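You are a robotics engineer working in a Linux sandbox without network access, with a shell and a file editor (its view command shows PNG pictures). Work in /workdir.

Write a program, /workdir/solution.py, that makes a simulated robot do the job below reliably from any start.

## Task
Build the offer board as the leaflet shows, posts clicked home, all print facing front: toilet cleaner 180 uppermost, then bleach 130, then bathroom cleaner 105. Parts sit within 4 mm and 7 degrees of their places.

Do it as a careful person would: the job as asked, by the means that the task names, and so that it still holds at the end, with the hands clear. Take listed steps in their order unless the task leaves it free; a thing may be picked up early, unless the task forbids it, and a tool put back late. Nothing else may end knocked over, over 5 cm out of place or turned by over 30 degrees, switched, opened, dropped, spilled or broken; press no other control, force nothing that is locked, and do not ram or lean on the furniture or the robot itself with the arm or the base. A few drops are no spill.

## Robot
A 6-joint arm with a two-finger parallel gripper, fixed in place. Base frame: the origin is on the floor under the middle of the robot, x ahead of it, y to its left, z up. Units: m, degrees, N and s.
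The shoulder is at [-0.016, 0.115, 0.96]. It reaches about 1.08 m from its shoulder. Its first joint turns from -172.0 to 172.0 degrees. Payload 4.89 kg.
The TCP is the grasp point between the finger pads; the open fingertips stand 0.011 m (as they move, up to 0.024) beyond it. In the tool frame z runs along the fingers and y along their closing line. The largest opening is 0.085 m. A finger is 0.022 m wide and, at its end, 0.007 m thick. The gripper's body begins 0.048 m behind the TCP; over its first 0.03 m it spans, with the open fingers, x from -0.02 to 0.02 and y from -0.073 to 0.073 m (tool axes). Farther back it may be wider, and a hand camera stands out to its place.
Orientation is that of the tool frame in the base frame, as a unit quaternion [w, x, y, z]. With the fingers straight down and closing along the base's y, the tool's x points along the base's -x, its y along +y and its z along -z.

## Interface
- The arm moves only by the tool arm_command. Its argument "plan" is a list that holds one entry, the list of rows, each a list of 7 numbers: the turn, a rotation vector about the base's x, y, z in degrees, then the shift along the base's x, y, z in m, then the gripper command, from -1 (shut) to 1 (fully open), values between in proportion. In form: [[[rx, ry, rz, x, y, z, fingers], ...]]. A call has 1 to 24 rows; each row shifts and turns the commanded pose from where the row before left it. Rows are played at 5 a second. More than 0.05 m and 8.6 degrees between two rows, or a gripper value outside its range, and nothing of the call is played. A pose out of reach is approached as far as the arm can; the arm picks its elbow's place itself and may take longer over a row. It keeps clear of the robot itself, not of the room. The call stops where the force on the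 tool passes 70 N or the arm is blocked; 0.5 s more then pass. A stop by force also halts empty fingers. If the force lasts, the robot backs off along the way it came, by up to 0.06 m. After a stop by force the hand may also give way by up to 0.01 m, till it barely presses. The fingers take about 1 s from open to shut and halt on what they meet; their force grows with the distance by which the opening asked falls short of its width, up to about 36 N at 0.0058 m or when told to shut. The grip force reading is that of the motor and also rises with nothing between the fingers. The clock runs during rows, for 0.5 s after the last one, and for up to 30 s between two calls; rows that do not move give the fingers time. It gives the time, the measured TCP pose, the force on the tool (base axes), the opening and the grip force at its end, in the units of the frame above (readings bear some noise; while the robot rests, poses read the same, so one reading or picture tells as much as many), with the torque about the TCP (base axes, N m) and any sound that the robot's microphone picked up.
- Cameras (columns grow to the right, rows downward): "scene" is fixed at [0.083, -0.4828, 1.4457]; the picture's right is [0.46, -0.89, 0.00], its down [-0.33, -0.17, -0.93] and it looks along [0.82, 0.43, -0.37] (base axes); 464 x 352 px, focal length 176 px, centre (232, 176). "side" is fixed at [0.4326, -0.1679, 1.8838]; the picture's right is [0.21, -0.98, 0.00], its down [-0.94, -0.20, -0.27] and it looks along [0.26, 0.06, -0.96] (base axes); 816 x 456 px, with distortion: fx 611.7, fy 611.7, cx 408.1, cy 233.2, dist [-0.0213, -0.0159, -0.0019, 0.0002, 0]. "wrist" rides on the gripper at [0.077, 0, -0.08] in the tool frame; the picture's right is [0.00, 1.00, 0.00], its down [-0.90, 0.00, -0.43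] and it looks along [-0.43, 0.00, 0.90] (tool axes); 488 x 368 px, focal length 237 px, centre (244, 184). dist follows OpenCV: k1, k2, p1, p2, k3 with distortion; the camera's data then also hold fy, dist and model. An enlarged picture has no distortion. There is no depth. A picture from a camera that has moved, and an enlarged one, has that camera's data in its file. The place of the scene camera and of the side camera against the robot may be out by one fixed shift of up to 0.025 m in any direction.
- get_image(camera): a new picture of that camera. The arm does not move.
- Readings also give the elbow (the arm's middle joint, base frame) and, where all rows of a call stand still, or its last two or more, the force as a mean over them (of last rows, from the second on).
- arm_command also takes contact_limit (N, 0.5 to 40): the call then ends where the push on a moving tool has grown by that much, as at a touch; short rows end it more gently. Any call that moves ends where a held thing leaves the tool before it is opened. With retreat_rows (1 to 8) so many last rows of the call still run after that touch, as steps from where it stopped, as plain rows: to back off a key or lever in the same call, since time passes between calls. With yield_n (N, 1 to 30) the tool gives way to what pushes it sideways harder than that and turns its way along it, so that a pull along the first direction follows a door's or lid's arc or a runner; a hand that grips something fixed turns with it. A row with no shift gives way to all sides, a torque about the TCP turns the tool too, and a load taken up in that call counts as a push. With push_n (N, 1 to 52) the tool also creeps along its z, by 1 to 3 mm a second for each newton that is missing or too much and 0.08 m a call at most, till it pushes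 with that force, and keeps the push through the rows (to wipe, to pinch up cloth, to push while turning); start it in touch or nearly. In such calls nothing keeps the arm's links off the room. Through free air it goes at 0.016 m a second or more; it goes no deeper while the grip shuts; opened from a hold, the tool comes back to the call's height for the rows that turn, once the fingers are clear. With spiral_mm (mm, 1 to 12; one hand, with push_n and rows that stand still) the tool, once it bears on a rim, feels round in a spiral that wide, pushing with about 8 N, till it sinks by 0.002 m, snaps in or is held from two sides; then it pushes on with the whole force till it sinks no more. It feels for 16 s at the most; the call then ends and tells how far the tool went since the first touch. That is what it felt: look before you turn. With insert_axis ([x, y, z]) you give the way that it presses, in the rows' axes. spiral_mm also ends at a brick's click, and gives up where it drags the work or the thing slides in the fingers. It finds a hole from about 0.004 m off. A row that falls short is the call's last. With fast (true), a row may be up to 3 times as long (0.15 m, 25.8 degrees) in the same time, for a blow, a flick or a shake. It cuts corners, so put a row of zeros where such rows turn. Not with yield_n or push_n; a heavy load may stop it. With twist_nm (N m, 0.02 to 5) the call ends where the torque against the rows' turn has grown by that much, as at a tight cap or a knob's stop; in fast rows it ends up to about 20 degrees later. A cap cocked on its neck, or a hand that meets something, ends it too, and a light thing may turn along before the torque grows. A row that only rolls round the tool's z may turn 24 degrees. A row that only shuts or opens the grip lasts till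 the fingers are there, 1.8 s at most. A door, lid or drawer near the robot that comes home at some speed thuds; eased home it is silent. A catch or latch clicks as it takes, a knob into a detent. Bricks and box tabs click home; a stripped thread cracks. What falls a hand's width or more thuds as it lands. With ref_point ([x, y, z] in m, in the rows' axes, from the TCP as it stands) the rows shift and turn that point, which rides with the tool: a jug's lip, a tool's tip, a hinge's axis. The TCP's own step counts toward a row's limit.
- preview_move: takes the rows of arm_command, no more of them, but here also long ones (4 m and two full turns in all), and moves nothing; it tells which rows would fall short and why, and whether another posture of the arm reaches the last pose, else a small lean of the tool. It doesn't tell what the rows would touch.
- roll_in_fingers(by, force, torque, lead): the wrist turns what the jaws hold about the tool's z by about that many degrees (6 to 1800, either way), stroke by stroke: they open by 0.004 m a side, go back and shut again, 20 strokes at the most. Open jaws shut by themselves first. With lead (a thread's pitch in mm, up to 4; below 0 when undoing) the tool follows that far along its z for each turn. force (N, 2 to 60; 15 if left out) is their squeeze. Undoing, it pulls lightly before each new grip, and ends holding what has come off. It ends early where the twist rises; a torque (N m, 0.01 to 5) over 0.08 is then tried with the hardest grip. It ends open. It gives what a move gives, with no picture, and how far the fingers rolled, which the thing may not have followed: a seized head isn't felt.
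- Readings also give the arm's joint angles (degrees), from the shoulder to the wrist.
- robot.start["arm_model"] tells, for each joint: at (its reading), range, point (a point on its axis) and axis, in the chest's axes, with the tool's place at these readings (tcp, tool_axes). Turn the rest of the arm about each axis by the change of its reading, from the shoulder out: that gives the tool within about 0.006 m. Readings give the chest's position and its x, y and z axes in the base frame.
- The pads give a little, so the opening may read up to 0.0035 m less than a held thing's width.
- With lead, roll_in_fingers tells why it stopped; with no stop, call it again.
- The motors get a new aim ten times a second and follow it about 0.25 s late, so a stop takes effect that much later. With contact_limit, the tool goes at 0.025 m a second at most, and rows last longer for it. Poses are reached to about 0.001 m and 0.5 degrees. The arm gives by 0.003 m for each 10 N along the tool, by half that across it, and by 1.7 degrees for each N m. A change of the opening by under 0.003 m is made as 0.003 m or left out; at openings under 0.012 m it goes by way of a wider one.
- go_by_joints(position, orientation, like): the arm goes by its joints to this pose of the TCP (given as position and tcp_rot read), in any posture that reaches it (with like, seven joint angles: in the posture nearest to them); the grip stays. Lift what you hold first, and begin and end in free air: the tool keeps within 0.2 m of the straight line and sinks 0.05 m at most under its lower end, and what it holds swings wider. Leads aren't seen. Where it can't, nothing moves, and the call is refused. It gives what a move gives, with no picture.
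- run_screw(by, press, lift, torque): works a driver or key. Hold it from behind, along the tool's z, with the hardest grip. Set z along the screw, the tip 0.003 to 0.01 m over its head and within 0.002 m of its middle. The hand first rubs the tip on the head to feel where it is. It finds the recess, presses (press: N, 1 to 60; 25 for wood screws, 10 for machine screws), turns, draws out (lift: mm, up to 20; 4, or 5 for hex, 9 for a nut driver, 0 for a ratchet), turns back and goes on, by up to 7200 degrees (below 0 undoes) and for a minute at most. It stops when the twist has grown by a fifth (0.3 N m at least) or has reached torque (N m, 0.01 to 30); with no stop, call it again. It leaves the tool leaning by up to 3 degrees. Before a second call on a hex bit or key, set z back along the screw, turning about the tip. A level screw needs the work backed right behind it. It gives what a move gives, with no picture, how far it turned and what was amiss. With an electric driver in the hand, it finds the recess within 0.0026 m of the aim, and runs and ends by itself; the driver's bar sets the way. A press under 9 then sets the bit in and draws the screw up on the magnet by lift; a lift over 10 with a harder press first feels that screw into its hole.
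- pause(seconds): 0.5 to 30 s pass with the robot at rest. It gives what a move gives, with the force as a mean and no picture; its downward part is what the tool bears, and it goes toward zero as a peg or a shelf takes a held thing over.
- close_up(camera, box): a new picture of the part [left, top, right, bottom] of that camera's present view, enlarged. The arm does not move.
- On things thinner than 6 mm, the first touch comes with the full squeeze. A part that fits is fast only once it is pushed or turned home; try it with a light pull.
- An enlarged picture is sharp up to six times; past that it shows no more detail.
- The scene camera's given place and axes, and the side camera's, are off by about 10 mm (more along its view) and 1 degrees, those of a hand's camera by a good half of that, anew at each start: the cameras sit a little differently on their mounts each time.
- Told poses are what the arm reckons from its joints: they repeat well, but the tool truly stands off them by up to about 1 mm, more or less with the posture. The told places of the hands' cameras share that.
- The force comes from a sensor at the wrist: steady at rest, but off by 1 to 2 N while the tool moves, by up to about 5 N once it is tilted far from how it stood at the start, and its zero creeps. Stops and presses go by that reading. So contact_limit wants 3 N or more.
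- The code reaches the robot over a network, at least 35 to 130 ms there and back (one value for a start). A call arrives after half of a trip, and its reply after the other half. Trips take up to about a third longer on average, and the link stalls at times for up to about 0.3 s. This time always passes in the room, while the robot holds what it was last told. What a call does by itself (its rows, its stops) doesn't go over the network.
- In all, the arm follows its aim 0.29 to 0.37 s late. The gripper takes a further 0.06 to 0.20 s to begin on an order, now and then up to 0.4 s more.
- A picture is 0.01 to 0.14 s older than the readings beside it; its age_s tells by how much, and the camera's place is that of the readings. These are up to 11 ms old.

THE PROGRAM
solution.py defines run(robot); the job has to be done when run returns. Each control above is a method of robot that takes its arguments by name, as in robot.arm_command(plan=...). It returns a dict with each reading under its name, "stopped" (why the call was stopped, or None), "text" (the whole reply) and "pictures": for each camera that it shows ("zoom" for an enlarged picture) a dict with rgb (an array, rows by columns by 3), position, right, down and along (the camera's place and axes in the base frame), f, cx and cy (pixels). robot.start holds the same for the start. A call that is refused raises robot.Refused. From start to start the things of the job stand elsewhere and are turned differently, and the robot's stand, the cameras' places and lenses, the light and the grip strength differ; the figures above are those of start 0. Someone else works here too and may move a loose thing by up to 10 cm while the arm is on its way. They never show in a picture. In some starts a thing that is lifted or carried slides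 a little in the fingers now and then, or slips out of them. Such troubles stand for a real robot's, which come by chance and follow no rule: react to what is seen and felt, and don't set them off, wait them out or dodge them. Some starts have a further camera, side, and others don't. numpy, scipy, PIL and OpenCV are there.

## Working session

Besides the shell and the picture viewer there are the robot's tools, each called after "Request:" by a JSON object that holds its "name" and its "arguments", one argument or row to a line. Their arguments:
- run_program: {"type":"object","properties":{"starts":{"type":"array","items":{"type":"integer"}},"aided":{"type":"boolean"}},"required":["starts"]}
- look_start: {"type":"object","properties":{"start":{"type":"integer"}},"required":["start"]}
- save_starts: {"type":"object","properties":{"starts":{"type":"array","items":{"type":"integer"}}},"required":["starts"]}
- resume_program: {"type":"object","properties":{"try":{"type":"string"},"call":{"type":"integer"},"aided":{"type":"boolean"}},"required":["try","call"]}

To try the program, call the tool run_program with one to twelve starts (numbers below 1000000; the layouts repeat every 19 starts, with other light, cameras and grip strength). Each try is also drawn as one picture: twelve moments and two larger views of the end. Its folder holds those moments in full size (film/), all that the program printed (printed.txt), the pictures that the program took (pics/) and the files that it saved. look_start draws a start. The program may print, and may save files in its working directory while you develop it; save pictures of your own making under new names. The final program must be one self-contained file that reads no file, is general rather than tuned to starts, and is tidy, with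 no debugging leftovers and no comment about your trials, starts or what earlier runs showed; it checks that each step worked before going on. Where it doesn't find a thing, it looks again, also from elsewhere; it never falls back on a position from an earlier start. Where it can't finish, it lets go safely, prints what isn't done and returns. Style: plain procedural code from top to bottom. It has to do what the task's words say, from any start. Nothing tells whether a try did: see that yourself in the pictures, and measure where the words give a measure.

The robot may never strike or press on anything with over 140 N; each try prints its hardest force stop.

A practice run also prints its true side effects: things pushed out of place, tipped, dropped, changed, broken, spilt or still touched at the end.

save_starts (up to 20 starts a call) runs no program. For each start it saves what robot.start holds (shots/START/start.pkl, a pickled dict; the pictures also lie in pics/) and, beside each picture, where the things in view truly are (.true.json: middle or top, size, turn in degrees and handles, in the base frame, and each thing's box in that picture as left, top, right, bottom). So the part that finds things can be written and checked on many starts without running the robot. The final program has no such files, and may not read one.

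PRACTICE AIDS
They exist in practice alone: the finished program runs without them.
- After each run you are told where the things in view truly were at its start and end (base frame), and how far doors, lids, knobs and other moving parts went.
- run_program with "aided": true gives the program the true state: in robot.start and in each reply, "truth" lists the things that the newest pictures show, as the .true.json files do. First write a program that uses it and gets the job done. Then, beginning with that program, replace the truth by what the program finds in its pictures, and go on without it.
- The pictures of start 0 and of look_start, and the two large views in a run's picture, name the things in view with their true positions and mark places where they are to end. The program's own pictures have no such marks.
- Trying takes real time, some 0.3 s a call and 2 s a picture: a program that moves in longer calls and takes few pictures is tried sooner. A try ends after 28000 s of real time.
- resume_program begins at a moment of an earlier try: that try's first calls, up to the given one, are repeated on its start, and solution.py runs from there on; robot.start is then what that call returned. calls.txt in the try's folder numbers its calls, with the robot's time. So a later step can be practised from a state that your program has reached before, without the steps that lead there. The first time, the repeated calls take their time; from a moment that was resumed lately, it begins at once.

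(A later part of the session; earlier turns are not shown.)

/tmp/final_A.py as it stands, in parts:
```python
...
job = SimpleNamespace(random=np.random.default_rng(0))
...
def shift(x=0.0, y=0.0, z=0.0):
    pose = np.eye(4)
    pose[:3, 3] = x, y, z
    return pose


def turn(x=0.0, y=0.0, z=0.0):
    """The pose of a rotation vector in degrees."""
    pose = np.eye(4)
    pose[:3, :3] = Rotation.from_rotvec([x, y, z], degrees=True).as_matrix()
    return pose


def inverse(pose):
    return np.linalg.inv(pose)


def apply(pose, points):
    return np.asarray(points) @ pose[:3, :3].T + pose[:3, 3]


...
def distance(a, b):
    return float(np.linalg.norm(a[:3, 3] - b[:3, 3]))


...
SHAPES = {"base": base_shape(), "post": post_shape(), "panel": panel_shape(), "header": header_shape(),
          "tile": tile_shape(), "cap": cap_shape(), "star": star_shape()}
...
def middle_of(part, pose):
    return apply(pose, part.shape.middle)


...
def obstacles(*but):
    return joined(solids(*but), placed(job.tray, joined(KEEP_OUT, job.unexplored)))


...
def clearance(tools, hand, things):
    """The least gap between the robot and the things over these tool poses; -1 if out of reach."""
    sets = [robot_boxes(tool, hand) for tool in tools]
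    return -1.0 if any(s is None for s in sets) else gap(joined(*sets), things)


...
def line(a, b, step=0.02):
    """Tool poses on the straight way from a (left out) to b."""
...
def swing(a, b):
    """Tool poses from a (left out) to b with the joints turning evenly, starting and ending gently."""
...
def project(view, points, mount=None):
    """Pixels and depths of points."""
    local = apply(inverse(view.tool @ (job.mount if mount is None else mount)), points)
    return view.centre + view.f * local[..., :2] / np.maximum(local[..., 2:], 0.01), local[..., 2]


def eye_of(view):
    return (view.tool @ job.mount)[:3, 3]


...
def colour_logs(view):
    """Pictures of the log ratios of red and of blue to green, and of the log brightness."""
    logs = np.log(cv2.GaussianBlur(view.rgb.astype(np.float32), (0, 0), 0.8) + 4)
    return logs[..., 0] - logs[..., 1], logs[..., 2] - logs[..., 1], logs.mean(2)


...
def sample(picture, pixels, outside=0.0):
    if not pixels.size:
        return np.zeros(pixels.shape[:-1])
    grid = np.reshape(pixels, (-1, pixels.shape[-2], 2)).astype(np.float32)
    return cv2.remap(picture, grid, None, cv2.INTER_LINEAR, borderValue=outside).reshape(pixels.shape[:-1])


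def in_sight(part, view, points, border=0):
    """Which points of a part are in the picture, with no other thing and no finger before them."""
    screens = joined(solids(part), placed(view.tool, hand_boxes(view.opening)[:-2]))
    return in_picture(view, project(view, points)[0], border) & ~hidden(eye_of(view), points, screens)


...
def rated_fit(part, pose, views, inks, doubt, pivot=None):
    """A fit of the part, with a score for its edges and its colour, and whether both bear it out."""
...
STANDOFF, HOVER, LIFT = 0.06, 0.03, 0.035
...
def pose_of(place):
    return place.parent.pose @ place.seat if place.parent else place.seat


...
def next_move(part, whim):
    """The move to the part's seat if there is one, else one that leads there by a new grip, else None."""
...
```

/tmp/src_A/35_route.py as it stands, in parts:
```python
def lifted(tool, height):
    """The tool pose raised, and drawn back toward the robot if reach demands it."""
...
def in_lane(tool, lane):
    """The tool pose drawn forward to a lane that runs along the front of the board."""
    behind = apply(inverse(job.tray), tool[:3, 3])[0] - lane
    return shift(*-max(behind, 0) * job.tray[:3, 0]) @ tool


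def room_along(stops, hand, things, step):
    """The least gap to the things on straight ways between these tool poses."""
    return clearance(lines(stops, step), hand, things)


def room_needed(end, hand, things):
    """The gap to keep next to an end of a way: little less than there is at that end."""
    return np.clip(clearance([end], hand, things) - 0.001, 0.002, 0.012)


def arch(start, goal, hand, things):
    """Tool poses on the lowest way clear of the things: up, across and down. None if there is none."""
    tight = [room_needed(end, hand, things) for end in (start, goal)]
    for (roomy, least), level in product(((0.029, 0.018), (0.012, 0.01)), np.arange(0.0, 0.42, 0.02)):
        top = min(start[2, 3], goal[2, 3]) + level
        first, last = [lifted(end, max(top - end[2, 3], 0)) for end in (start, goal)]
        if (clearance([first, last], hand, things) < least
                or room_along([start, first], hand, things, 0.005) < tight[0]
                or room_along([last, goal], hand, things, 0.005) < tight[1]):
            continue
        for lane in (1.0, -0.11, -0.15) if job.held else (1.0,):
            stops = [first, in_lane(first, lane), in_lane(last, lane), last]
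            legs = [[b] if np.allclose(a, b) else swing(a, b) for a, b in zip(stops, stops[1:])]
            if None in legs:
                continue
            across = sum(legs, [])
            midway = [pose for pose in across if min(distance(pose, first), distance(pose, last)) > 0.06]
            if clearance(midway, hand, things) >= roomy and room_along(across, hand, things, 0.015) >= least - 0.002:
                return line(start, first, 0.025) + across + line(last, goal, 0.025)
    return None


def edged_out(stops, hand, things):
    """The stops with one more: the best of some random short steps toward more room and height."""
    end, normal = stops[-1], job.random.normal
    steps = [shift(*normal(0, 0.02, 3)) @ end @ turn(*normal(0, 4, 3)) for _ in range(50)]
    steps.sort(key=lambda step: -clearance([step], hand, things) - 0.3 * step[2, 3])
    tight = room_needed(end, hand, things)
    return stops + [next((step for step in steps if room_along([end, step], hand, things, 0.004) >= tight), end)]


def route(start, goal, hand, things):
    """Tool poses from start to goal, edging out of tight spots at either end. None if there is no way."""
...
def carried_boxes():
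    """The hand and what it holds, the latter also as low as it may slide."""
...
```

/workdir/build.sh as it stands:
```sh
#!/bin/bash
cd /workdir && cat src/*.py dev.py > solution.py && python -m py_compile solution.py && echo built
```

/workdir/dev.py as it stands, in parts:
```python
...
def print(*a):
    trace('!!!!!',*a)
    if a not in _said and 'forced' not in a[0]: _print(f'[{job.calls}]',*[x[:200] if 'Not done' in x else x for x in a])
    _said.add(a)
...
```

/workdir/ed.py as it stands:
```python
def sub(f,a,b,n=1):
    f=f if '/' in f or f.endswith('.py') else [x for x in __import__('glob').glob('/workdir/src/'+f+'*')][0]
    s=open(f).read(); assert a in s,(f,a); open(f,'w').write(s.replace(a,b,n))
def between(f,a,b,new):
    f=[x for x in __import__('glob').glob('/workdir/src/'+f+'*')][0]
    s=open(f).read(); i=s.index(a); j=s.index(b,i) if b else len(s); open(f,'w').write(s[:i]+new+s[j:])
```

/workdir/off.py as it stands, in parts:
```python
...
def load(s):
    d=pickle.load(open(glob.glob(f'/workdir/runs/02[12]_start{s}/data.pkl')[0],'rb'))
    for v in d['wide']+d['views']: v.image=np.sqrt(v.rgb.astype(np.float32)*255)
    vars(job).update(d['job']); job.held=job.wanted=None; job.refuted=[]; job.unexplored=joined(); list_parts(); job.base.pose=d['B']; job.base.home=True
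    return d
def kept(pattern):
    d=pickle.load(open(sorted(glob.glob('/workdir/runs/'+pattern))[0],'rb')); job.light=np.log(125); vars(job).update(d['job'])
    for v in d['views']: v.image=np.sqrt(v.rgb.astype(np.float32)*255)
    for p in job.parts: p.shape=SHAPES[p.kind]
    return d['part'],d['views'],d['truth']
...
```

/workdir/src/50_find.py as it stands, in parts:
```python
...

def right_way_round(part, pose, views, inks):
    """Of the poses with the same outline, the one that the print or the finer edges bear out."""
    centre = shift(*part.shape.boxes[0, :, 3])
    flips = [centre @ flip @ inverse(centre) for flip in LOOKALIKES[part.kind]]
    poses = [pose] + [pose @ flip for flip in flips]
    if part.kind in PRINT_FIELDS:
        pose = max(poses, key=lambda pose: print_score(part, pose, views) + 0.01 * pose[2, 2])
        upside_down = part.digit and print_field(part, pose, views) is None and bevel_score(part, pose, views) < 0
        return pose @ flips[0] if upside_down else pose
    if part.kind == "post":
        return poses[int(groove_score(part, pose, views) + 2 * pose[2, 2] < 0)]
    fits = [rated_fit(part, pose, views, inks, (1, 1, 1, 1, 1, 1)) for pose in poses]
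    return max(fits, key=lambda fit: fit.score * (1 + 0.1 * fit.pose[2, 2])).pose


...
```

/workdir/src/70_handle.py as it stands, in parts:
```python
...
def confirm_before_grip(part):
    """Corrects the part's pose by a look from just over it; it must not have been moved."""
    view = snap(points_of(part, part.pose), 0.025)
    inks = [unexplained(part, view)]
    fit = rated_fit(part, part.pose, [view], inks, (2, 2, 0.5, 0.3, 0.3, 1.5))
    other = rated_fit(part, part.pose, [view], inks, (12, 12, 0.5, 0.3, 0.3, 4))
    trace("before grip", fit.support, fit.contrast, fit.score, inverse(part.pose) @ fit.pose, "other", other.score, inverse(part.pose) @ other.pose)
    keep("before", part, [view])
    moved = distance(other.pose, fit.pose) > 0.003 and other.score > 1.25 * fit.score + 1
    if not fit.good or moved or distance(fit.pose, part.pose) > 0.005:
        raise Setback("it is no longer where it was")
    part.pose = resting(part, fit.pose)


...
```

View /workdir/view/a.png

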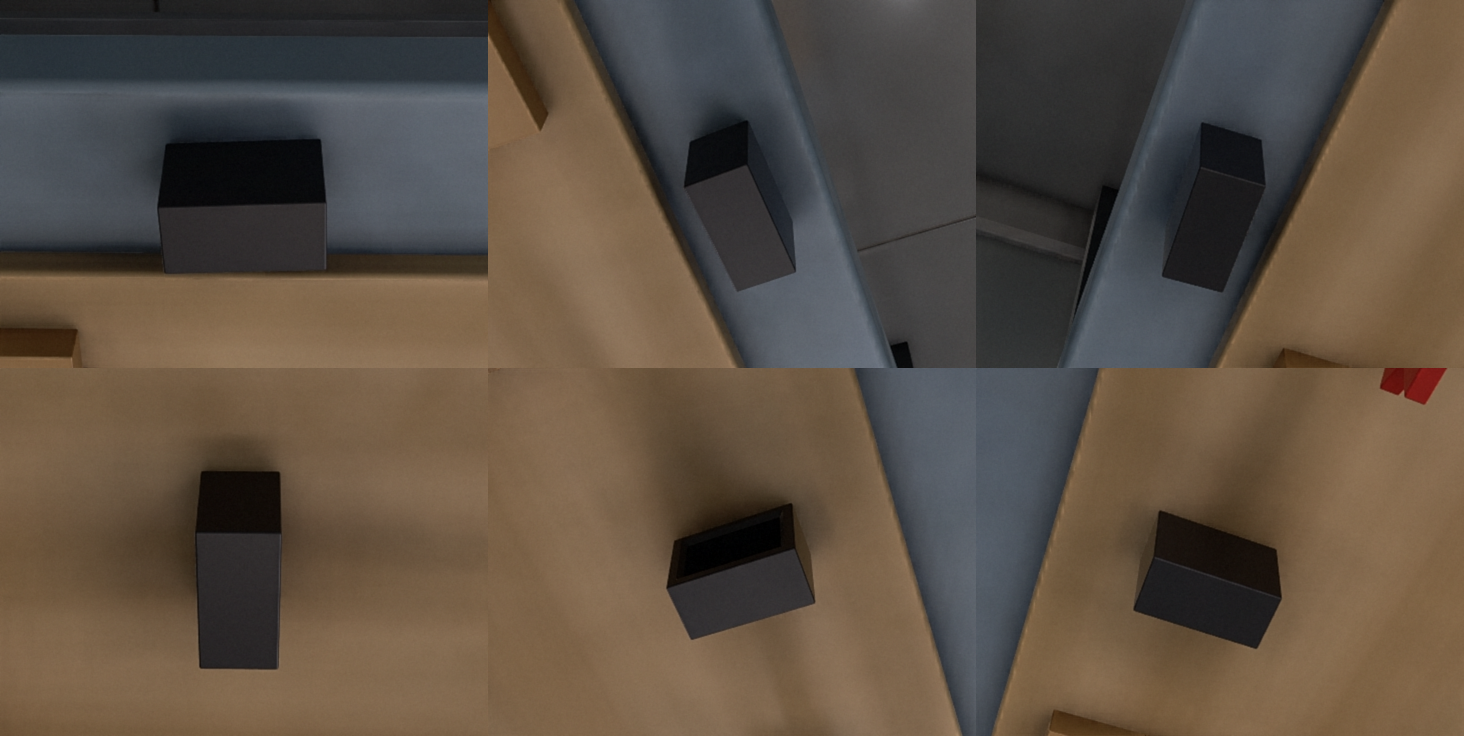

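```bash
cd /workdir && cat > /tmp/c4.py <<'EOF'
exec(open('/workdir/off.py').read())
def hollows(cap,pose,views):
    x,y=np.meshgrid(np.linspace(-0.0108,0.0108,15),np.linspace(-0.0148,0.0148,19))
    res=[]
    for z,out in((0,-1),(0.016,1)):
        pts=apply(pose,np.stack([x,y,0*x+z],-1).reshape(-1,3)); r=[]
        A=np.c_[np.ones(x.size),x.ravel(),y.ravel()]
        for v in views:
            way=eye_of(v)-pts.mean(0); c=out*way@pose[:3,2]/np.linalg.norm(way)
            if c>0.15 and in_sight(cap,v,pts).mean()>0.9:
                L=sample(colour_logs(v)[2],project(v,pts)[0])
                e=L-A@np.linalg.lstsq(A,L,rcond=None)[0]
                r.append((round(float(c),2),round(float(np.abs(e-np.median(e)).mean()),3)))
        res.append(r)
    return res
S=pickle.load(open('/tmp/caps.pkl','rb')); top=[]
for run,k,p,r,tilt,tt in S:
    try: part,views,tr=kept(f'{run}/k{k:04d}_inspect.pkl')
    except Exception as e: continue
    job.held=None
    pose=job.tray@shift(*p/1000)@turn(*r)
    h=hollows(part,pose,views)
    if tilt<60: top+=[x[1] for x in h[1]]; 
    if tilt>=60 or h[0] or max([x[1] for x in h[1]],default=0)>0.05: print(run,k,tilt,h)
print(np.percentile(top,[10,50,90,99,100]))
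EOF
python /tmp/c4.py
```

```text
028_start61 40 0 [[], [(0.83, 0.025), (0.95, 0.059), (0.86, 0.026)]]
028_start61 60 30 [[], [(0.43, 0.032), (0.68, 0.059), (0.62, 0.028)]]
035_start71 40 0 [[], [(0.83, 0.026), (0.95, 0.1), (0.86, 0.026)]]
035_start83 40 90 [[], [(0.52, 0.142), (0.16, 0.066)]]
035_start83 406 90 [[(0.44, 0.477)], [(0.45, 0.117)]]
035_start83 499 90 [[(0.46, 0.497)], [(0.43, 0.111)]]
036_start90 47 0 [[], [(0.83, 0.014), (0.95, 0.087), (0.86, 0.029)]]
036_start99 60 30 [[], [(0.43, 0.069), (0.67, 0.155), (0.62, 0.067)]]
036_start99 70 30 [[], [(0.43, 0.074), (0.68, 0.156), (0.62, 0.06)]]
036_start99 80 29 [[], [(0.44, 0.072), (0.69, 0.158), (0.62, 0.062)]]
037_start100 1553 0 [[], [(0.83, 0.01), (0.86, 0.006), (0.85, 0.054)]]
037_start101 761 90 [[(0.52, 0.118), (0.16, 0.038)], []]
037_start101 784 90 [[(0.18, 0.483)], [(0.36, 0.11), (0.42, 0.103)]]
037_start102 47 90 [[], [(0.52, 0.066), (0.16, 0.052)]]
037_start107 898 28 [[], [(0.66, 0.065), (0.67, 0.03)]]
037_start107 922 180 [[(0.86, 0.533), (0.86, 0.471), (0.83, 0.488)], []]
037_start107 945 180 [[(0.83, 0.569), (0.86, 0.467), (0.85, 0.409)], []]
037_start107 970 90 [[(0.34, 0.685), (0.41, 0.623)], [(0.19, 0.052)]]
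037_start107 1097 0 [[], [(0.95, 0.057), (0.95, 0.058)]]
037_start109 40 0 [[], [(0.83, 0.019), (0.95, 0.083), (0.86, 0.026)]]
045_start113 40 0 [[], [(0.82, 0.018), (0.95, 0.055), (0.86, 0.028)]]
045_start115 48 0 [[], [(0.94, 0.075), (0.86, 0.013), (0.86, 0.027)]]
045_start116 40 0 [[], [(0.94, 0.06), (0.86, 0.019)]]
054_start121 40 90 [[], [(0.52, 0.042), (0.16, 0.045)]]
054_start121 484 90 [[], [(0.52, 0.058), (0.16, 0.038)]]
054_start121 508 90 [[(0.46, 0.126)], [(0.43, 0.44)]]
[0.008  0.014  0.029  0.0805 0.158 ]
```

```bash
cd /workdir && cat > /tmp/t2.py <<'EOF'
exec(open('ed.py').read())
sub('50','''def right_way_round(part, pose, views, inks):''','''def mouth_score(cap, pose, views):
    """Above 0 if the underside of this pose of a cap looks hollow or its top even, below 0 the other way round."""
    x, y = (grid.ravel() for grid in np.meshgrid(np.linspace(-0.0108, 0.0108, 15), np.linspace(-0.0148, 0.0148, 19)))
    shading, score = np.c_[x, y, np.ones_like(x)], 0.0
    for view, (end, inward) in product(views, ((0.0, 1), (0.016, -1))):
        way = apply(inverse(pose @ shift(z=end)), eye_of(view))
        points = apply(pose, np.c_[x, y, 0 * x + end])
        if -inward * way[2] > 0.15 * np.linalg.norm(way) and in_sight(cap, view, points).mean() > 0.9:
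            light = sample(colour_logs(view)[2], project(view, points)[0])
            uneven = light - shading @ np.linalg.lstsq(shading, light, rcond=None)[0]
            score += inward * (np.abs(uneven - np.median(uneven)).mean() - 0.22)
    return score


def right_way_round(part, pose, views, inks):''')
sub('50','''    fits = [rated_fit(part, pose, views, inks, (1, 1, 1, 1, 1, 1)) for pose in poses]
''','''    if part.kind == "cap":
        return poses[int(mouth_score(part, pose, views) + 0.02 * pose[2, 2] < 0)]
    fits = [rated_fit(part, pose, views, inks, (1, 1, 1, 1, 1, 1)) for pose in poses]
''')
sub('70','''    if not fit.good or moved or''','''    if not (fit.good or fit.support > 0.6) or moved or''')
between('35','def arch(','def edged_out(','''def way_up(end, top, hand, things, least):
    """An end of a way raised to this height; None if there is too little room up there or on the way."""
    high = lifted(end, max(top - end[2, 3], 0))
    if clearance([high], hand, things) < least:
        return None
    return high if room_along([end, high], hand, things, 0.005) >= room_needed(end, hand, things) else None


def crossing(first, last, hand, things, roomy, least):
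    """Tool poses from first to last, with a part in the hand also along a lane. None if there is no room."""
    for lane in (1.0, -0.11, -0.15) if job.held else (1.0,):
        stops = [first, in_lane(first, lane), in_lane(last, lane), last]
        legs = [[b] if np.allclose(a, b) else swing(a, b) for a, b in zip(stops, stops[1:])]
        if None not in legs:
            across = sum(legs, [])
            midway = [pose for pose in across if min(distance(pose, first), distance(pose, last)) > 0.06]
            if clearance(midway, hand, things) >= roomy and room_along(across, hand, things, 0.015) >= least - 0.002:
                return across
    return None


def arch(start, goal, hand, things):
    """Tool poses on the lowest way clear of the things: up, across and down. None if there is none."""
    tops = min(start[2, 3], goal[2, 3]) + np.arange(0.0, 0.42, 0.02)
    for (roomy, least), top in product(((0.029, 0.018), (0.012, 0.01)), tops):
        first, last = (way_up(end, top, hand, things, least) for end in (start, goal))
        if first is None or last is None or not crossing(first, last, hand, things, roomy, least):
            continue
        # A part rises no earlier than it has to, lest it fall far.
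        for low in tops[tops <= top] if job.held else [top]:
            first = way_up(start, low, hand, things, least)
            if first is not None and (across := crossing(first, last, hand, things, roomy, least)):
                return line(start, first, 0.025) + across + line(last, goal, 0.025)
    return None


''')
EOF
cp src/35_route.py /tmp/route_old.py; python /tmp/t2.py; cat > /tmp/r1.py <<'EOF'
exec(open('/workdir/off.py').read())
from scipy.stats import norm
new_arch=arch
ns=dict(globals()); old=open('/tmp/route_old.py').read(); exec(old[old.index('def arch('):old.index('def edged_out(')].replace('def arch','def old_arch'))
tot=np.zeros((2,3))
for f in sorted(glob.glob('/workdir/runs/'+sys.argv[1]+'/ck*')):
    d=pickle.load(open(f,'rb')); job.light=np.log(125); vars(job).update(d)
    for p in job.parts: p.shape=SHAPES[p.kind]
    part=next((p for p in job.parts if p.parent and not p.home),None)
    if part is None or part.pose is None: continue
    job.wanted=part; job.held=None; m=next_move(part,0)
    if not m or not m.place.final: continue
    job.move=m; job.in_hand=inverse(m.grip.tool); job.held=part; job.opening=m.grip.width; job.asked_opening=0
    job.tool=job.aim=shift(z=LIFT)@part.pose@m.grip.tool
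    hand,things=carried_boxes(),obstacles()
    s=next(shift(z=b)@job.aim for b in np.arange(0,.25,.01) if clearance([shift(z=b)@job.aim],hand,things)>0.005)
    g=shift(z=m.place.entry+HOVER)@pose_of(m.place)@m.grip.tool; row=[]
    for i,fn in enumerate((old_arch,new_arch)):
        arch=fn; t=time.time(); path=route(s,g,hand,things); t=time.time()-t
        P=np.array([apply(inverse(job.tray),middle_of(part,T@job.in_hand)) for T in path])
        risk=norm.cdf(-(P[:,0]+0.237)/(0.3*(P[:,2]+0.022)))
        row.append(f"n={len(P)} risk={risk.sum():.2f} zmax={P[:,2].max():.2f} zmean={P[:,2].mean():.2f} {t:.1f}s"); tot[i]+=len(P),risk.sum(),P[:,2].sum()
    if len(sys.argv)>2: print(part.name[:22].ljust(22),*row,sep=' | ')
print(tot)
EOF
python /tmp/r1.py 036_start88 v; python /tmp/r1.py 036_start91
```

```text
left post              | n=18 risk=0.00 zmax=0.17 zmean=0.16 0.0s | n=17 risk=0.00 zmax=0.16 zmean=0.15 0.0s
right post             | n=13 risk=0.00 zmax=0.15 zmean=0.14 0.0s | n=13 risk=0.00 zmax=0.15 zmean=0.14 0.0s
bathroom cleaner panel | n=29 risk=1.23 zmax=0.26 zmean=0.23 0.0s | n=26 risk=1.33 zmax=0.26 zmean=0.18 0.1s
figure 1 for the bathr | n=20 risk=0.18 zmax=0.12 zmean=0.10 0.0s | n=18 risk=0.03 zmax=0.12 zmean=0.09 0.0s
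figure 0 for the bathr | n=18 risk=0.01 zmax=0.12 zmean=0.10 0.0s | n=16 risk=0.00 zmax=0.12 zmean=0.09 0.0s
figure 5 for the bathr | n=31 risk=1.64 zmax=0.26 zmean=0.20 0.0s | n=27 risk=0.35 zmax=0.26 zmean=0.16 0.1s
bleach panel           | n=34 risk=1.27 zmax=0.26 zmean=0.23 0.0s | n=29 risk=0.54 zmax=0.26 zmean=0.17 0.1s
figure 1 for the bleac | n=22 risk=0.11 zmax=0.16 zmean=0.14 0.0s | n=23 risk=0.23 zmax=0.16 zmean=0.12 0.1s
figure 3 for the bleac | n=24 risk=0.11 zmax=0.16 zmean=0.14 0.0s | n=26 risk=0.25 zmax=0.16 zmean=0.12 0.1s
figure 0 for the bleac | n=29 risk=0.68 zmax=0.26 zmean=0.21 0.0s | n=28 risk=0.87 zmax=0.26 zmean=0.17 0.1s
toilet cleaner panel   | n=53 risk=6.21 zmax=0.26 zmean=0.24 0.0s | n=45 risk=1.27 zmax=0.26 zmean=0.16 0.1s
figure 1 for the toile | n=31 risk=0.46 zmax=0.22 zmean=0.19 0.0s | n=29 risk=0.66 zmax=0.22 zmean=0.15 0.1s
figure 8 for the toile | n=26 risk=1.43 zmax=0.22 zmean=0.19 0.0s | n=21 risk=0.20 zmax=0.22 zmean=0.15 0.1s
figure 0 for the toile | n=24 risk=0.16 zmax=0.26 zmean=0.21 0.0s | n=24 risk=0.31 zmax=0.26 zmean=0.17 0.1s
header                 | n=52 risk=0.05 zmax=0.29 zmean=0.26 0.5s | n=51 risk=0.05 zmax=0.28 zmean=0.25 0.9s
cap of the left post   | n=30 risk=0.01 zmax=0.24 zmean=0.19 0.2s | n=30 risk=0.01 zmax=0.24 zmean=0.19 0.4s
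cap of the right post  | n=62 risk=0.02 zmax=0.25 zmean=0.23 0.0s | n=62 risk=0.02 zmax=0.25 zmean=0.23 1.0s
star                   | n=16 risk=0.37 zmax=0.27 zmean=0.20 0.0s | n=16 risk=0.37 zmax=0.27 zmean=0.20 0.0s
[[532.      13.9213 107.4395]
 [501.       6.4748  87.4823]]
[[501.      21.1311  96.6721]
 [460.      10.4675  73.0644]]
```

```bash
cd /workdir && cp -r src /tmp/src_055 && ./build.sh && echo "DROPS=dict(post=.3,panel=.5,tile=.4,header=.5,cap=.6,star=.5)" >> solution.py && tail -2 solution.py
```

```text
built
def stand_up(kind): return True if DROPS else _stand_up(kind)
DROPS=dict(post=.3,panel=.5,tile=.4,header=.5,cap=.6,star=.5)
```

Request:
{"name": "run_program", "arguments": {
  "starts": [130,131,132,133,134,135,136,137,138,140],
  "aided": true
}}

```text
start 130: the program ran to its end; ended at 548 s after 194 calls; force stops 0; side effects: none; picture: runs/055_start130/film.png
truly, at the start (base frame, m): orange offer panel middle [0.717, 0.347, 0.774], turned 76.0 degrees; figure one tile middle [0.695, -0.195, 0.771], turned -90.0 degrees; figure zero tile middle [0.743, -0.253, 0.771], turned -90.0 degrees; figure five tile middle [0.647, -0.311, 0.771], turned -90.0 degrees; blue offer panel middle [0.85, 0.358, 0.774], turned 93.0 degrees; figure one tile middle [0.647, -0.137, 0.771], turned -90.0 degrees; figure three tile middle [0.695, -0.311, 0.771], turned -90.0 degrees; figure zero tile middle [0.743, -0.195, 0.771], turned -90.0 degrees; teal offer panel middle [0.644, 0.333, 0.774], turned -90.0 degrees; figure one tile middle [0.743, -0.311, 0.771], turned -90.0 degrees; figure eight tile middle [0.647, -0.253, 0.771], turned -90.0 degrees; figure zero tile middle [0.695, -0.137, 0.771], turned -90.0 degrees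; yellow header panel middle [0.892, 0.333, 0.777], turned -90.0 degrees; post cap middle [0.599, 0.039, 0.753], turned 105.0 degrees; post cap middle [0.813, -0.197, 0.757], turned -136.0 degrees; red star middle [0.662, 0.048, 0.788], turned -90.0 degrees
truly, at the end (base frame, m): orange offer panel middle [0.717, 0.347, 0.774], turned 76.0 degrees; figure one tile middle [0.695, -0.195, 0.771], turned -90.0 degrees; figure zero tile middle [0.743, -0.253, 0.771], turned -90.0 degrees; figure five tile middle [0.647, -0.311, 0.771], turned -90.0 degrees; blue offer panel middle [0.85, 0.358, 0.774], turned 93.0 degrees; figure one tile middle [0.647, -0.137, 0.771], turned -90.0 degrees; figure three tile middle [0.695, -0.311, 0.771], turned -90.0 degrees; figure zero tile middle [0.743, -0.195, 0.771], turned -90.0 degrees; teal offer panel middle [0.644, 0.333, 0.774], turned -90.0 degrees; figure one tile middle [0.743, -0.311, 0.771], turned -90.0 degrees; figure eight tile middle [0.647, -0.253, 0.771], turned -90.0 degrees; figure zero tile middle [0.695, -0.137, 0.771], turned -90.0 degrees; yellow header panel middle [0.892, 0.333, 0.777], turned -90.0 degrees; post cap middle [0.599, 0.039, 0.753], turned 105.0 degrees; post cap middle [0.813, -0.197, 0.757], turned -136.0 degrees; red star middle [0.662, 0.048, 0.788], turned -90.0 degrees
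[143] left post: it is nowhere to be seen
[193] Not done: left post is not in place, right post is not in place, bathroom cleaner panel is not in place, figure 1 for the bathroom cleaner is not in place, figure 0 for the bathroom cleaner is not in 
{'arm_command': 299.0, 'all': 589, 'close_up': 40.4, 'get_image': 0.4}

start 131: the program ran to its end; ended at 1435 s after 579 calls; force stops 0; side effects: offers panel2 on the floor; picture: runs/055_start131/film.png
truly, at the start (base frame, m): orange offer panel middle [0.572, 0.133, 0.774], turned -90.0 degrees; figure one tile middle [0.545, -0.395, 0.771], turned -90.0 degrees; figure zero tile middle [0.593, -0.453, 0.771], turned -90.0 degrees; figure five tile middle [0.497, -0.511, 0.771], turned -90.0 degrees; blue offer panel middle [0.65, 0.133, 0.774], turned -90.0 degrees; figure one tile middle [0.497, -0.337, 0.771], turned -90.0 degrees; figure three tile middle [0.545, -0.511, 0.771], turned -90.0 degrees; figure zero tile middle [0.593, -0.395, 0.771], turned -90.0 degrees; teal offer panel middle [0.468, 0.228, 0.774], turned 90.0 degrees; figure one tile middle [0.593, -0.511, 0.771], turned -90.0 degrees; figure eight tile middle [0.497, -0.453, 0.771], turned -90.0 degrees; figure zero tile middle [0.545, -0.337, 0.771], turned -90.0 degrees; yellow header panel middle [0.742, 0.133, 0.777], turned -90.0 degrees; post cap middle [0.478, 0.0, 0.757], turned 109.0 degrees; post cap middle [0.562, -0.251, 0.757], turned -114.0 degrees; red star middle [0.512, -0.152, 0.788], turned -90.0 degrees
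truly, at the end (base frame, m): orange offer panel middle [0.65, -0.152, 0.796], turned -90.0 degrees; figure one tile middle [0.64, -0.153, 0.843], turned -90.0 degrees; figure zero tile middle [0.593, -0.453, 0.771], turned -90.0 degrees; figure five tile middle [0.641, -0.222, 0.794], turned -90.0 degrees; blue offer panel middle [0.649, -0.151, 0.846], turned -90.0 degrees; figure one tile middle [0.642, -0.155, 0.794], turned -90.0 degrees; figure three tile middle [0.644, -0.188, 0.844], turned -90.0 degrees; figure zero tile middle [0.641, -0.221, 0.844], turned -90.0 degrees; teal offer panel middle [0.271, 0.22, 0.015], turned 84.0 degrees; figure one tile middle [0.593, -0.511, 0.771], turned -90.0 degrees; figure eight tile middle [0.497, -0.453, 0.771], turned -90.0 degrees; figure zero tile middle [0.642, -0.188, 0.794], turned -90.0 degrees; yellow header panel middle [0.742, 0.133, 0.777], turned -90.0 degrees; post cap middle [0.478, 0.0, 0.757], turned 109.0 degrees; post cap middle [0.562, -0.251, 0.757], turned -114.0 degrees; red star middle [0.512, -0.152, 0.788], turned -91.0 degrees
[270] figure 5 for the bathroom cleaner: it is nowhere to be seen
[535] toilet cleaner panel: it is nowhere to be seen
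[578] Not done: toilet cleaner panel is not in place, figure 1 for the toilet cleaner is not in place, figure 8 for the toilet cleaner is not in place, figure 0 for the toilet cleaner is not in place, heade
{'arm_command': 1035.9, 'all': 1391, 'close_up': 72.3, 'get_image': 0.4}

start 132: the program ran to its end; ended at 2449 s after 1001 calls; force stops 0; side effects: none; picture: runs/055_start132/film.png
truly, at the start (base frame, m): orange offer panel middle [0.722, 0.183, 0.774], turned -90.0 degrees; figure one tile middle [0.695, -0.345, 0.771], turned -90.0 degrees; figure zero tile middle [0.743, -0.403, 0.771], turned -90.0 degrees; figure five tile middle [0.647, -0.461, 0.771], turned -90.0 degrees; blue offer panel middle [0.8, 0.183, 0.774], turned -90.0 degrees; figure one tile middle [0.647, -0.287, 0.771], turned -90.0 degrees; figure three tile middle [0.695, -0.461, 0.771], turned -90.0 degrees; figure zero tile middle [0.743, -0.345, 0.771], turned -90.0 degrees; teal offer panel middle [0.627, 0.265, 0.774], turned 102.0 degrees; figure one tile middle [0.743, -0.461, 0.771], turned -90.0 degrees; figure eight tile middle [0.647, -0.403, 0.771], turned -90.0 degrees; figure zero tile middle [0.695, -0.287, 0.771], turned -90.0 degrees; yellow header panel middle [0.892, 0.183, 0.777], turned -90.0 degrees; post cap middle [0.621, -0.095, 0.757], turned 39.0 degrees; post cap middle [0.895, -0.191, 0.757], turned -149.0 degrees; red star middle [0.662, -0.102, 0.788], turned -90.0 degrees
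truly, at the end (base frame, m): orange offer panel middle [0.8, -0.101, 0.796], turned -90.0 degrees; figure one tile middle [0.79, -0.105, 0.843], turned -90.0 degrees; figure zero tile middle [0.79, -0.171, 0.893], turned -90.0 degrees; figure five tile middle [0.79, -0.171, 0.794], turned -90.0 degrees; blue offer panel middle [0.799, -0.103, 0.846], turned -90.0 degrees; figure one tile middle [0.79, -0.103, 0.794], turned -90.0 degrees; figure three tile middle [0.794, -0.138, 0.844], turned -90.0 degrees; figure zero tile middle [0.79, -0.173, 0.843], turned -90.0 degrees; teal offer panel middle [0.799, -0.101, 0.896], turned -90.0 degrees; figure one tile middle [0.79, -0.103, 0.893], turned -90.0 degrees; figure eight tile middle [0.79, -0.137, 0.893], turned -90.0 degrees; figure zero tile middle [0.792, -0.137, 0.794], turned -90.0 degrees; yellow header panel middle [0.812, -0.101, 0.948], turned -90.0 degrees; post cap middle [0.812, -0.213, 0.97], turned -90.0 degrees; post cap middle [0.812, 0.009, 0.97], turned -90.0 degrees; red star middle [0.811, -0.101, 1.0], turned -90.0 degrees
[826] figure 0 for the toilet cleaner: it does not go in
[1000] The offer board is built.
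{'arm_command': 2100.3, 'all': 2566, 'close_up': 102.5, 'get_image': 0.4}

start 133: the program ran to its end; ended at 2185 s after 859 calls; force stops 0; side effects: none; picture: runs/055_start133/film.png
truly, at the start (base frame, m): orange offer panel middle [0.672, 0.183, 0.774], turned -90.0 degrees; figure one tile middle [0.645, -0.345, 0.771], turned -90.0 degrees; figure zero tile middle [0.693, -0.403, 0.771], turned -90.0 degrees; figure five tile middle [0.597, -0.461, 0.771], turned -90.0 degrees; blue offer panel middle [0.75, 0.183, 0.774], turned -90.0 degrees; figure one tile middle [0.597, -0.287, 0.771], turned -90.0 degrees; figure three tile middle [0.645, -0.461, 0.771], turned -90.0 degrees; figure zero tile middle [0.693, -0.345, 0.771], turned -90.0 degrees; teal offer panel middle [0.596, 0.238, 0.774], turned -106.0 degrees; figure one tile middle [0.693, -0.461, 0.771], turned -90.0 degrees; figure eight tile middle [0.597, -0.403, 0.771], turned -90.0 degrees; figure zero tile middle [0.645, -0.287, 0.771], turned -90.0 degrees; yellow header panel middle [0.842, 0.183, 0.777], turned -90.0 degrees; post cap middle [0.85, 0.029, 0.757], turned -41.0 degrees; post cap middle [0.733, -0.365, 0.757], turned -144.0 degrees; red star middle [0.612, -0.102, 0.788], turned -90.0 degrees
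truly, at the end (base frame, m): orange offer panel middle [0.75, -0.101, 0.796], turned -90.0 degrees; figure one tile middle [0.739, -0.103, 0.843], turned -90.0 degrees; figure zero tile middle [0.645, -0.286, 0.771], turned -90.0 degrees; figure five tile middle [0.74, -0.171, 0.794], turned -90.0 degrees; blue offer panel middle [0.749, -0.102, 0.846], turned -90.0 degrees; figure one tile middle [0.742, -0.103, 0.794], turned -89.0 degrees; figure three tile middle [0.741, -0.137, 0.844], turned -90.0 degrees; figure zero tile middle [0.74, -0.172, 0.843], turned -90.0 degrees; teal offer panel middle [0.749, -0.102, 0.896], turned -90.0 degrees; figure one tile middle [0.74, -0.104, 0.893], turned -90.0 degrees; figure eight tile middle [0.74, -0.138, 0.893], turned -90.0 degrees; figure zero tile middle [0.742, -0.137, 0.794], turned -90.0 degrees; yellow header panel middle [0.762, -0.101, 0.948], turned -90.0 degrees; post cap middle [0.762, 0.009, 0.97], turned -90.0 degrees; post cap middle [0.762, -0.213, 0.97], turned -90.0 degrees; red star middle [0.76, -0.101, 1.0], turned -90.0 degrees
[135] bathroom cleaner panel: it slipped out of the fingers
[656] figure 0 for the toilet cleaner: the arm was stopped on its way
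[690] header: the arm was stopped on its way
[858] Not done: figure 0 for the toilet cleaner is not in place
{'arm_command': 1786.5, 'all': 2241, 'close_up': 92.2, 'get_image': 0.4}

start 134: the program ran to its end; ended at 3195 s after 1261 calls; force stops 0; side effects: none; picture: runs/055_start134/film.png
truly, at the start (base frame, m): orange offer panel middle [0.637, 0.271, 0.774], turned 87.0 degrees; figure one tile middle [0.595, -0.295, 0.771], turned -90.0 degrees; figure zero tile middle [0.643, -0.353, 0.771], turned -90.0 degrees; figure five tile middle [0.547, -0.411, 0.771], turned -90.0 degrees; blue offer panel middle [0.725, 0.209, 0.774], turned -85.0 degrees; figure one tile middle [0.547, -0.237, 0.771], turned -90.0 degrees; figure three tile middle [0.595, -0.411, 0.771], turned -90.0 degrees; figure zero tile middle [0.643, -0.295, 0.771], turned -90.0 degrees; teal offer panel middle [0.551, 0.298, 0.774], turned 75.0 degrees; figure one tile middle [0.643, -0.411, 0.771], turned -90.0 degrees; figure eight tile middle [0.547, -0.353, 0.771], turned -90.0 degrees; figure zero tile middle [0.595, -0.237, 0.771], turned -90.0 degrees; yellow header panel middle [0.792, 0.233, 0.777], turned -90.0 degrees; post cap middle [0.519, 0.007, 0.757], turned 175.0 degrees; post cap middle [0.82, -0.205, 0.757], turned 104.0 degrees; red star middle [0.562, -0.052, 0.788], turned -90.0 degrees
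truly, at the end (base frame, m): orange offer panel middle [0.7, -0.053, 0.796], turned -90.0 degrees; figure one tile middle [0.69, -0.055, 0.843], turned -90.0 degrees; figure zero tile middle [0.691, -0.123, 0.893], turned -90.0 degrees; figure five tile middle [0.691, -0.123, 0.794], turned -90.0 degrees; blue offer panel middle [0.7, -0.053, 0.846], turned -90.0 degrees; figure one tile middle [0.691, -0.055, 0.794], turned -90.0 degrees; figure three tile middle [0.69, -0.088, 0.843], turned -90.0 degrees; figure zero tile middle [0.691, -0.123, 0.843], turned -90.0 degrees; teal offer panel middle [0.7, -0.053, 0.896], turned -90.0 degrees; figure one tile middle [0.69, -0.056, 0.893], turned -90.0 degrees; figure eight tile middle [0.69, -0.089, 0.893], turned -90.0 degrees; figure zero tile middle [0.691, -0.089, 0.794], turned -90.0 degrees; yellow header panel middle [0.713, -0.053, 0.948], turned -90.0 degrees; post cap middle [0.712, 0.059, 0.97], turned 90.0 degrees; post cap middle [0.714, -0.163, 0.97], turned 90.0 degrees; red star middle [0.713, -0.053, 1.0], turned -90.0 degrees
[276] bleach panel: it slipped out of the fingers
[474] figure 1 for the bleach: it slipped out of the fingers
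[555] figure 0 for the bleach: it slipped out of the fingers
[574] figure 0 for the bleach: the hand met something
[731] figure 0 for the bleach: it does not go in
[978] figure 8 for the toilet cleaner: it slipped out of the fingers
[1176] cap of the left post: the fingers did not close on it as expected
[1260] The offer board is built.
{'arm_command': 2545.9, 'all': 3120, 'close_up': 120.3, 'get_image': 0.3}

start 135: the program ran to its end; ended at 2349 s after 942 calls; force stops 0; side effects: none; picture: runs/055_start135/film.png
truly, at the start (base frame, m): orange offer panel middle [0.622, 0.183, 0.774], turned -90.0 degrees; figure one tile middle [0.595, -0.345, 0.771], turned -90.0 degrees; figure zero tile middle [0.643, -0.403, 0.771], turned -90.0 degrees; figure five tile middle [0.547, -0.461, 0.771], turned -90.0 degrees; blue offer panel middle [0.688, 0.212, 0.774], turned 94.0 degrees; figure one tile middle [0.547, -0.287, 0.771], turned -90.0 degrees; figure three tile middle [0.595, -0.461, 0.771], turned -90.0 degrees; figure zero tile middle [0.643, -0.345, 0.771], turned -90.0 degrees; teal offer panel middle [0.544, 0.183, 0.774], turned -90.0 degrees; figure one tile middle [0.643, -0.461, 0.771], turned -90.0 degrees; figure eight tile middle [0.547, -0.403, 0.771], turned -90.0 degrees; figure zero tile middle [0.595, -0.287, 0.771], turned -90.0 degrees; yellow header panel middle [0.792, 0.183, 0.777], turned -90.0 degrees; post cap middle [0.794, 0.029, 0.757], turned 55.0 degrees; post cap middle [0.8, -0.218, 0.757], turned -138.0 degrees; red star middle [0.562, -0.102, 0.788], turned -90.0 degrees
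truly, at the end (base frame, m): orange offer panel middle [0.7, -0.103, 0.796], turned -90.0 degrees; figure one tile middle [0.694, -0.104, 0.844], turned -90.0 degrees; figure zero tile middle [0.6, -0.387, 0.779], turned -93.0 degrees; figure five tile middle [0.693, -0.173, 0.794], turned -90.0 degrees; blue offer panel middle [0.7, -0.103, 0.846], turned -90.0 degrees; figure one tile middle [0.693, -0.105, 0.794], turned -89.0 degrees; figure three tile middle [0.694, -0.139, 0.844], turned -90.0 degrees; figure zero tile middle [0.691, -0.173, 0.844], turned -90.0 degrees; teal offer panel middle [0.7, -0.101, 0.896], turned -90.0 degrees; figure one tile middle [0.694, -0.103, 0.894], turned -90.0 degrees; figure eight tile middle [0.69, -0.137, 0.894], turned -90.0 degrees; figure zero tile middle [0.693, -0.139, 0.794], turned -90.0 degrees; yellow header panel middle [0.712, -0.101, 0.948], turned -90.0 degrees; post cap middle [0.713, -0.213, 0.97], turned -90.0 degrees; post cap middle [0.712, 0.009, 0.97], turned 90.0 degrees; red star middle [1.059, -0.157, 0.742], turned -58.0 degrees
[654] figure 0 for the toilet cleaner: it is nowhere to be seen
[892] star: it is nowhere to be seen
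[941] Not done: figure 0 for the toilet cleaner is not in place, star is not in place
{'arm_command': 1725.4, 'all': 2235, 'close_up': 103.8, 'get_image': 0.3}

start 136: the program ran to its end; ended at 1769 s after 673 calls; force stops 0; side effects: none; picture: runs/055_start136/film.png
truly, at the start (base frame, m): orange offer panel middle [0.528, 0.329, 0.774], turned 77.0 degrees; figure one tile middle [0.495, -0.245, 0.771], turned -90.0 degrees; figure zero tile middle [0.543, -0.303, 0.771], turned -90.0 degrees; figure five tile middle [0.447, -0.361, 0.771], turned -90.0 degrees; blue offer panel middle [0.611, 0.312, 0.774], turned -84.0 degrees; figure one tile middle [0.447, -0.187, 0.771], turned -90.0 degrees; figure three tile middle [0.495, -0.361, 0.771], turned -90.0 degrees; figure zero tile middle [0.543, -0.245, 0.771], turned -90.0 degrees; teal offer panel middle [0.444, 0.283, 0.774], turned -90.0 degrees; figure one tile middle [0.543, -0.361, 0.771], turned -90.0 degrees; figure eight tile middle [0.447, -0.303, 0.771], turned -90.0 degrees; figure zero tile middle [0.495, -0.187, 0.771], turned -90.0 degrees; yellow header panel middle [0.692, 0.283, 0.777], turned -90.0 degrees; post cap middle [0.403, 0.042, 0.754], turned 141.0 degrees; post cap middle [0.691, -0.113, 0.757], turned 53.0 degrees; red star middle [0.462, -0.002, 0.788], turned -90.0 degrees
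truly, at the end (base frame, m): orange offer panel middle [0.6, -0.002, 0.796], turned -90.0 degrees; figure one tile middle [0.59, -0.004, 0.843], turned -90.0 degrees; figure zero tile middle [0.591, -0.073, 0.894], turned -90.0 degrees; figure five tile middle [0.59, -0.072, 0.794], turned -90.0 degrees; blue offer panel middle [0.599, -0.002, 0.846], turned -90.0 degrees; figure one tile middle [0.592, -0.004, 0.794], turned -90.0 degrees; figure three tile middle [0.59, -0.038, 0.843], turned -90.0 degrees; figure zero tile middle [0.59, -0.072, 0.843], turned -90.0 degrees; teal offer panel middle [0.599, -0.002, 0.896], turned -90.0 degrees; figure one tile middle [0.593, -0.004, 0.894], turned -90.0 degrees; figure eight tile middle [0.59, -0.038, 0.893], turned -90.0 degrees; figure zero tile middle [0.592, -0.039, 0.794], turned -90.0 degrees; yellow header panel middle [0.612, -0.001, 0.948], turned -90.0 degrees; post cap middle [0.613, -0.113, 0.97], turned 90.0 degrees; post cap middle [0.612, 0.109, 0.97], turned -90.0 degrees; red star middle [0.611, -0.001, 1.0], turned -90.0 degrees
[344] figure 1 for the bleach: it slipped out of the fingers
[478] figure 1 for the toilet cleaner: it slipped out of the fingers
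[672] The offer board is built.
{'arm_command': 1429.5, 'all': 1812, 'close_up': 84.9, 'get_image': 0.4}

start 137: the program ran to its end; ended at 2238 s after 896 calls; force stops 0; side effects: none; picture: runs/055_start137/film.png
truly, at the start (base frame, m): orange offer panel middle [0.722, 0.283, 0.774], turned -90.0 degrees; figure one tile middle [0.695, -0.245, 0.771], turned -90.0 degrees; figure zero tile middle [0.743, -0.303, 0.771], turned -90.0 degrees; figure five tile middle [0.647, -0.361, 0.771], turned -90.0 degrees; blue offer panel middle [0.797, 0.363, 0.774], turned 96.0 degrees; figure one tile middle [0.647, -0.187, 0.771], turned -90.0 degrees; figure three tile middle [0.695, -0.361, 0.771], turned -90.0 degrees; figure zero tile middle [0.743, -0.245, 0.771], turned -90.0 degrees; teal offer panel middle [0.644, 0.283, 0.774], turned -90.0 degrees; figure one tile middle [0.743, -0.361, 0.771], turned -90.0 degrees; figure eight tile middle [0.647, -0.303, 0.771], turned -90.0 degrees; figure zero tile middle [0.695, -0.187, 0.771], turned -90.0 degrees; yellow header panel middle [0.892, 0.283, 0.777], turned -90.0 degrees; post cap middle [0.944, 0.139, 0.753], turned 83.0 degrees; post cap middle [0.925, -0.069, 0.757], turned -124.0 degrees; red star middle [0.662, -0.002, 0.788], turned -90.0 degrees
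truly, at the end (base frame, m): orange offer panel middle [0.8, -0.003, 0.796], turned -90.0 degrees; figure one tile middle [0.794, -0.004, 0.844], turned -90.0 degrees; figure zero tile middle [0.792, -0.071, 0.894], turned -90.0 degrees; figure five tile middle [0.792, -0.073, 0.794], turned -90.0 degrees; blue offer panel middle [0.8, -0.002, 0.846], turned -90.0 degrees; figure one tile middle [0.792, -0.005, 0.794], turned -90.0 degrees; figure three tile middle [0.79, -0.038, 0.843], turned -90.0 degrees; figure zero tile middle [0.79, -0.072, 0.843], turned -90.0 degrees; teal offer panel middle [0.8, -0.001, 0.896], turned -90.0 degrees; figure one tile middle [0.794, -0.003, 0.894], turned -90.0 degrees; figure eight tile middle [0.79, -0.037, 0.893], turned -90.0 degrees; figure zero tile middle [0.79, -0.039, 0.794], turned -90.0 degrees; yellow header panel middle [0.812, -0.003, 0.948], turned -90.0 degrees; post cap middle [0.813, -0.113, 0.97], turned -90.0 degrees; post cap middle [0.812, 0.109, 0.97], turned -90.0 degrees; red star middle [0.813, -0.003, 1.0], turned -90.0 degrees
[395] figure 1 for the bleach: it is no longer where it was
[643] figure 8 for the toilet cleaner: the hand met something
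[895] The offer board is built.
{'arm_command': 1773.6, 'all': 2238, 'close_up': 83.8, 'get_image': 0.3}

start 138: the program ran to its end; ended at 1684 s after 684 calls; force stops 0; side effects: none; picture: runs/055_start138/film.png
truly, at the start (base frame, m): orange offer panel middle [0.672, 0.183, 0.774], turned -90.0 degrees; figure one tile middle [0.645, -0.345, 0.771], turned -90.0 degrees; figure zero tile middle [0.693, -0.403, 0.771], turned -90.0 degrees; figure five tile middle [0.597, -0.461, 0.771], turned -90.0 degrees; blue offer panel middle [0.75, 0.183, 0.774], turned -90.0 degrees; figure one tile middle [0.597, -0.287, 0.771], turned -90.0 degrees; figure three tile middle [0.645, -0.461, 0.771], turned -90.0 degrees; figure zero tile middle [0.693, -0.345, 0.771], turned -90.0 degrees; teal offer panel middle [0.583, 0.146, 0.774], turned 82.0 degrees; figure one tile middle [0.693, -0.461, 0.771], turned -90.0 degrees; figure eight tile middle [0.597, -0.403, 0.771], turned -90.0 degrees; figure zero tile middle [0.645, -0.287, 0.771], turned -90.0 degrees; yellow header panel middle [0.842, 0.183, 0.777], turned -90.0 degrees; post cap middle [0.578, -0.009, 0.757], turned 58.0 degrees; post cap middle [0.669, -0.2, 0.757], turned -115.0 degrees; red star middle [0.612, -0.102, 0.788], turned -90.0 degrees
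truly, at the end (base frame, m): orange offer panel middle [0.75, -0.103, 0.796], turned -90.0 degrees; figure one tile middle [0.74, -0.104, 0.844], turned -90.0 degrees; figure zero tile middle [0.743, -0.172, 0.894], turned -90.0 degrees; figure five tile middle [0.74, -0.173, 0.794], turned -90.0 degrees; blue offer panel middle [0.749, -0.102, 0.846], turned -90.0 degrees; figure one tile middle [0.744, -0.105, 0.794], turned -90.0 degrees; figure three tile middle [0.645, -0.286, 0.771], turned 90.0 degrees; figure zero tile middle [0.74, -0.172, 0.843], turned -90.0 degrees; teal offer panel middle [0.749, -0.102, 0.896], turned -90.0 degrees; figure one tile middle [0.743, -0.104, 0.894], turned -90.0 degrees; figure eight tile middle [0.743, -0.139, 0.894], turned -90.0 degrees; figure zero tile middle [0.74, -0.139, 0.794], turned -90.0 degrees; yellow header panel middle [0.762, -0.101, 0.948], turned -90.0 degrees; post cap middle [0.762, -0.213, 0.97], turned -90.0 degrees; post cap middle [0.762, 0.009, 0.97], turned -90.0 degrees; red star middle [0.761, -0.101, 1.0], turned -90.0 degrees
[229] bleach panel: it slipped out of the fingers
[349] figure 3 for the bleach: the arm was stopped on its way
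[383] figure 0 for the bleach: the arm was stopped on its way
[683] Not done: figure 3 for the bleach is not in place
{'arm_command': 1317.6, 'all': 1708, 'close_up': 78.2, 'get_image': 0.4}

start 140: the program ran to its end; ended at 535 s after 213 calls; force stops 0; side effects: none; picture: runs/055_start140/film.png
truly, at the start (base frame, m): orange offer panel middle [0.522, 0.333, 0.774], turned -90.0 degrees; figure one tile middle [0.495, -0.195, 0.771], turned -90.0 degrees; figure zero tile middle [0.543, -0.253, 0.771], turned -90.0 degrees; figure five tile middle [0.447, -0.311, 0.771], turned -90.0 degrees; blue offer panel middle [0.625, 0.35, 0.774], turned -108.0 degrees; figure one tile middle [0.447, -0.137, 0.771], turned -90.0 degrees; figure three tile middle [0.495, -0.311, 0.771], turned -90.0 degrees; figure zero tile middle [0.543, -0.195, 0.771], turned -90.0 degrees; teal offer panel middle [0.434, 0.368, 0.774], turned 81.0 degrees; figure one tile middle [0.543, -0.311, 0.771], turned -90.0 degrees; figure eight tile middle [0.447, -0.253, 0.771], turned -90.0 degrees; figure zero tile middle [0.495, -0.137, 0.771], turned -90.0 degrees; yellow header panel middle [0.692, 0.333, 0.777], turned -90.0 degrees; post cap middle [0.423, 0.208, 0.757], turned 117.0 degrees; post cap middle [0.392, -0.075, 0.752], turned -87.0 degrees; red star middle [0.462, 0.048, 0.788], turned -90.0 degrees
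truly, at the end (base frame, m): orange offer panel middle [0.522, 0.333, 0.774], turned -90.0 degrees; figure one tile middle [0.495, -0.195, 0.771], turned -90.0 degrees; figure zero tile middle [0.543, -0.253, 0.771], turned -90.0 degrees; figure five tile middle [0.447, -0.311, 0.771], turned -90.0 degrees; blue offer panel middle [0.625, 0.35, 0.774], turned -108.0 degrees; figure one tile middle [0.447, -0.137, 0.771], turned -90.0 degrees; figure three tile middle [0.495, -0.311, 0.771], turned -90.0 degrees; figure zero tile middle [0.543, -0.195, 0.771], turned -90.0 degrees; teal offer panel middle [0.434, 0.368, 0.774], turned 81.0 degrees; figure one tile middle [0.543, -0.311, 0.771], turned -90.0 degrees; figure eight tile middle [0.447, -0.253, 0.771], turned -90.0 degrees; figure zero tile middle [0.495, -0.137, 0.771], turned -90.0 degrees; yellow header panel middle [0.692, 0.333, 0.777], turned -90.0 degrees; post cap middle [0.423, 0.208, 0.757], turned 117.0 degrees; post cap middle [0.392, -0.075, 0.752], turned -87.0 degrees; red star middle [0.462, 0.048, 0.788], turned -90.0 degrees
[170] right post: it is nowhere to be seen
[212] Not done: right post is not in place, bathroom cleaner panel is not in place, figure 1 for the bathroom cleaner is not in place, figure 0 for the bathroom cleaner is not in place, figure 5 for the bat
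{'arm_command': 315.3, 'all': 597, 'close_up': 45.6, 'get_image': 0.5}
```

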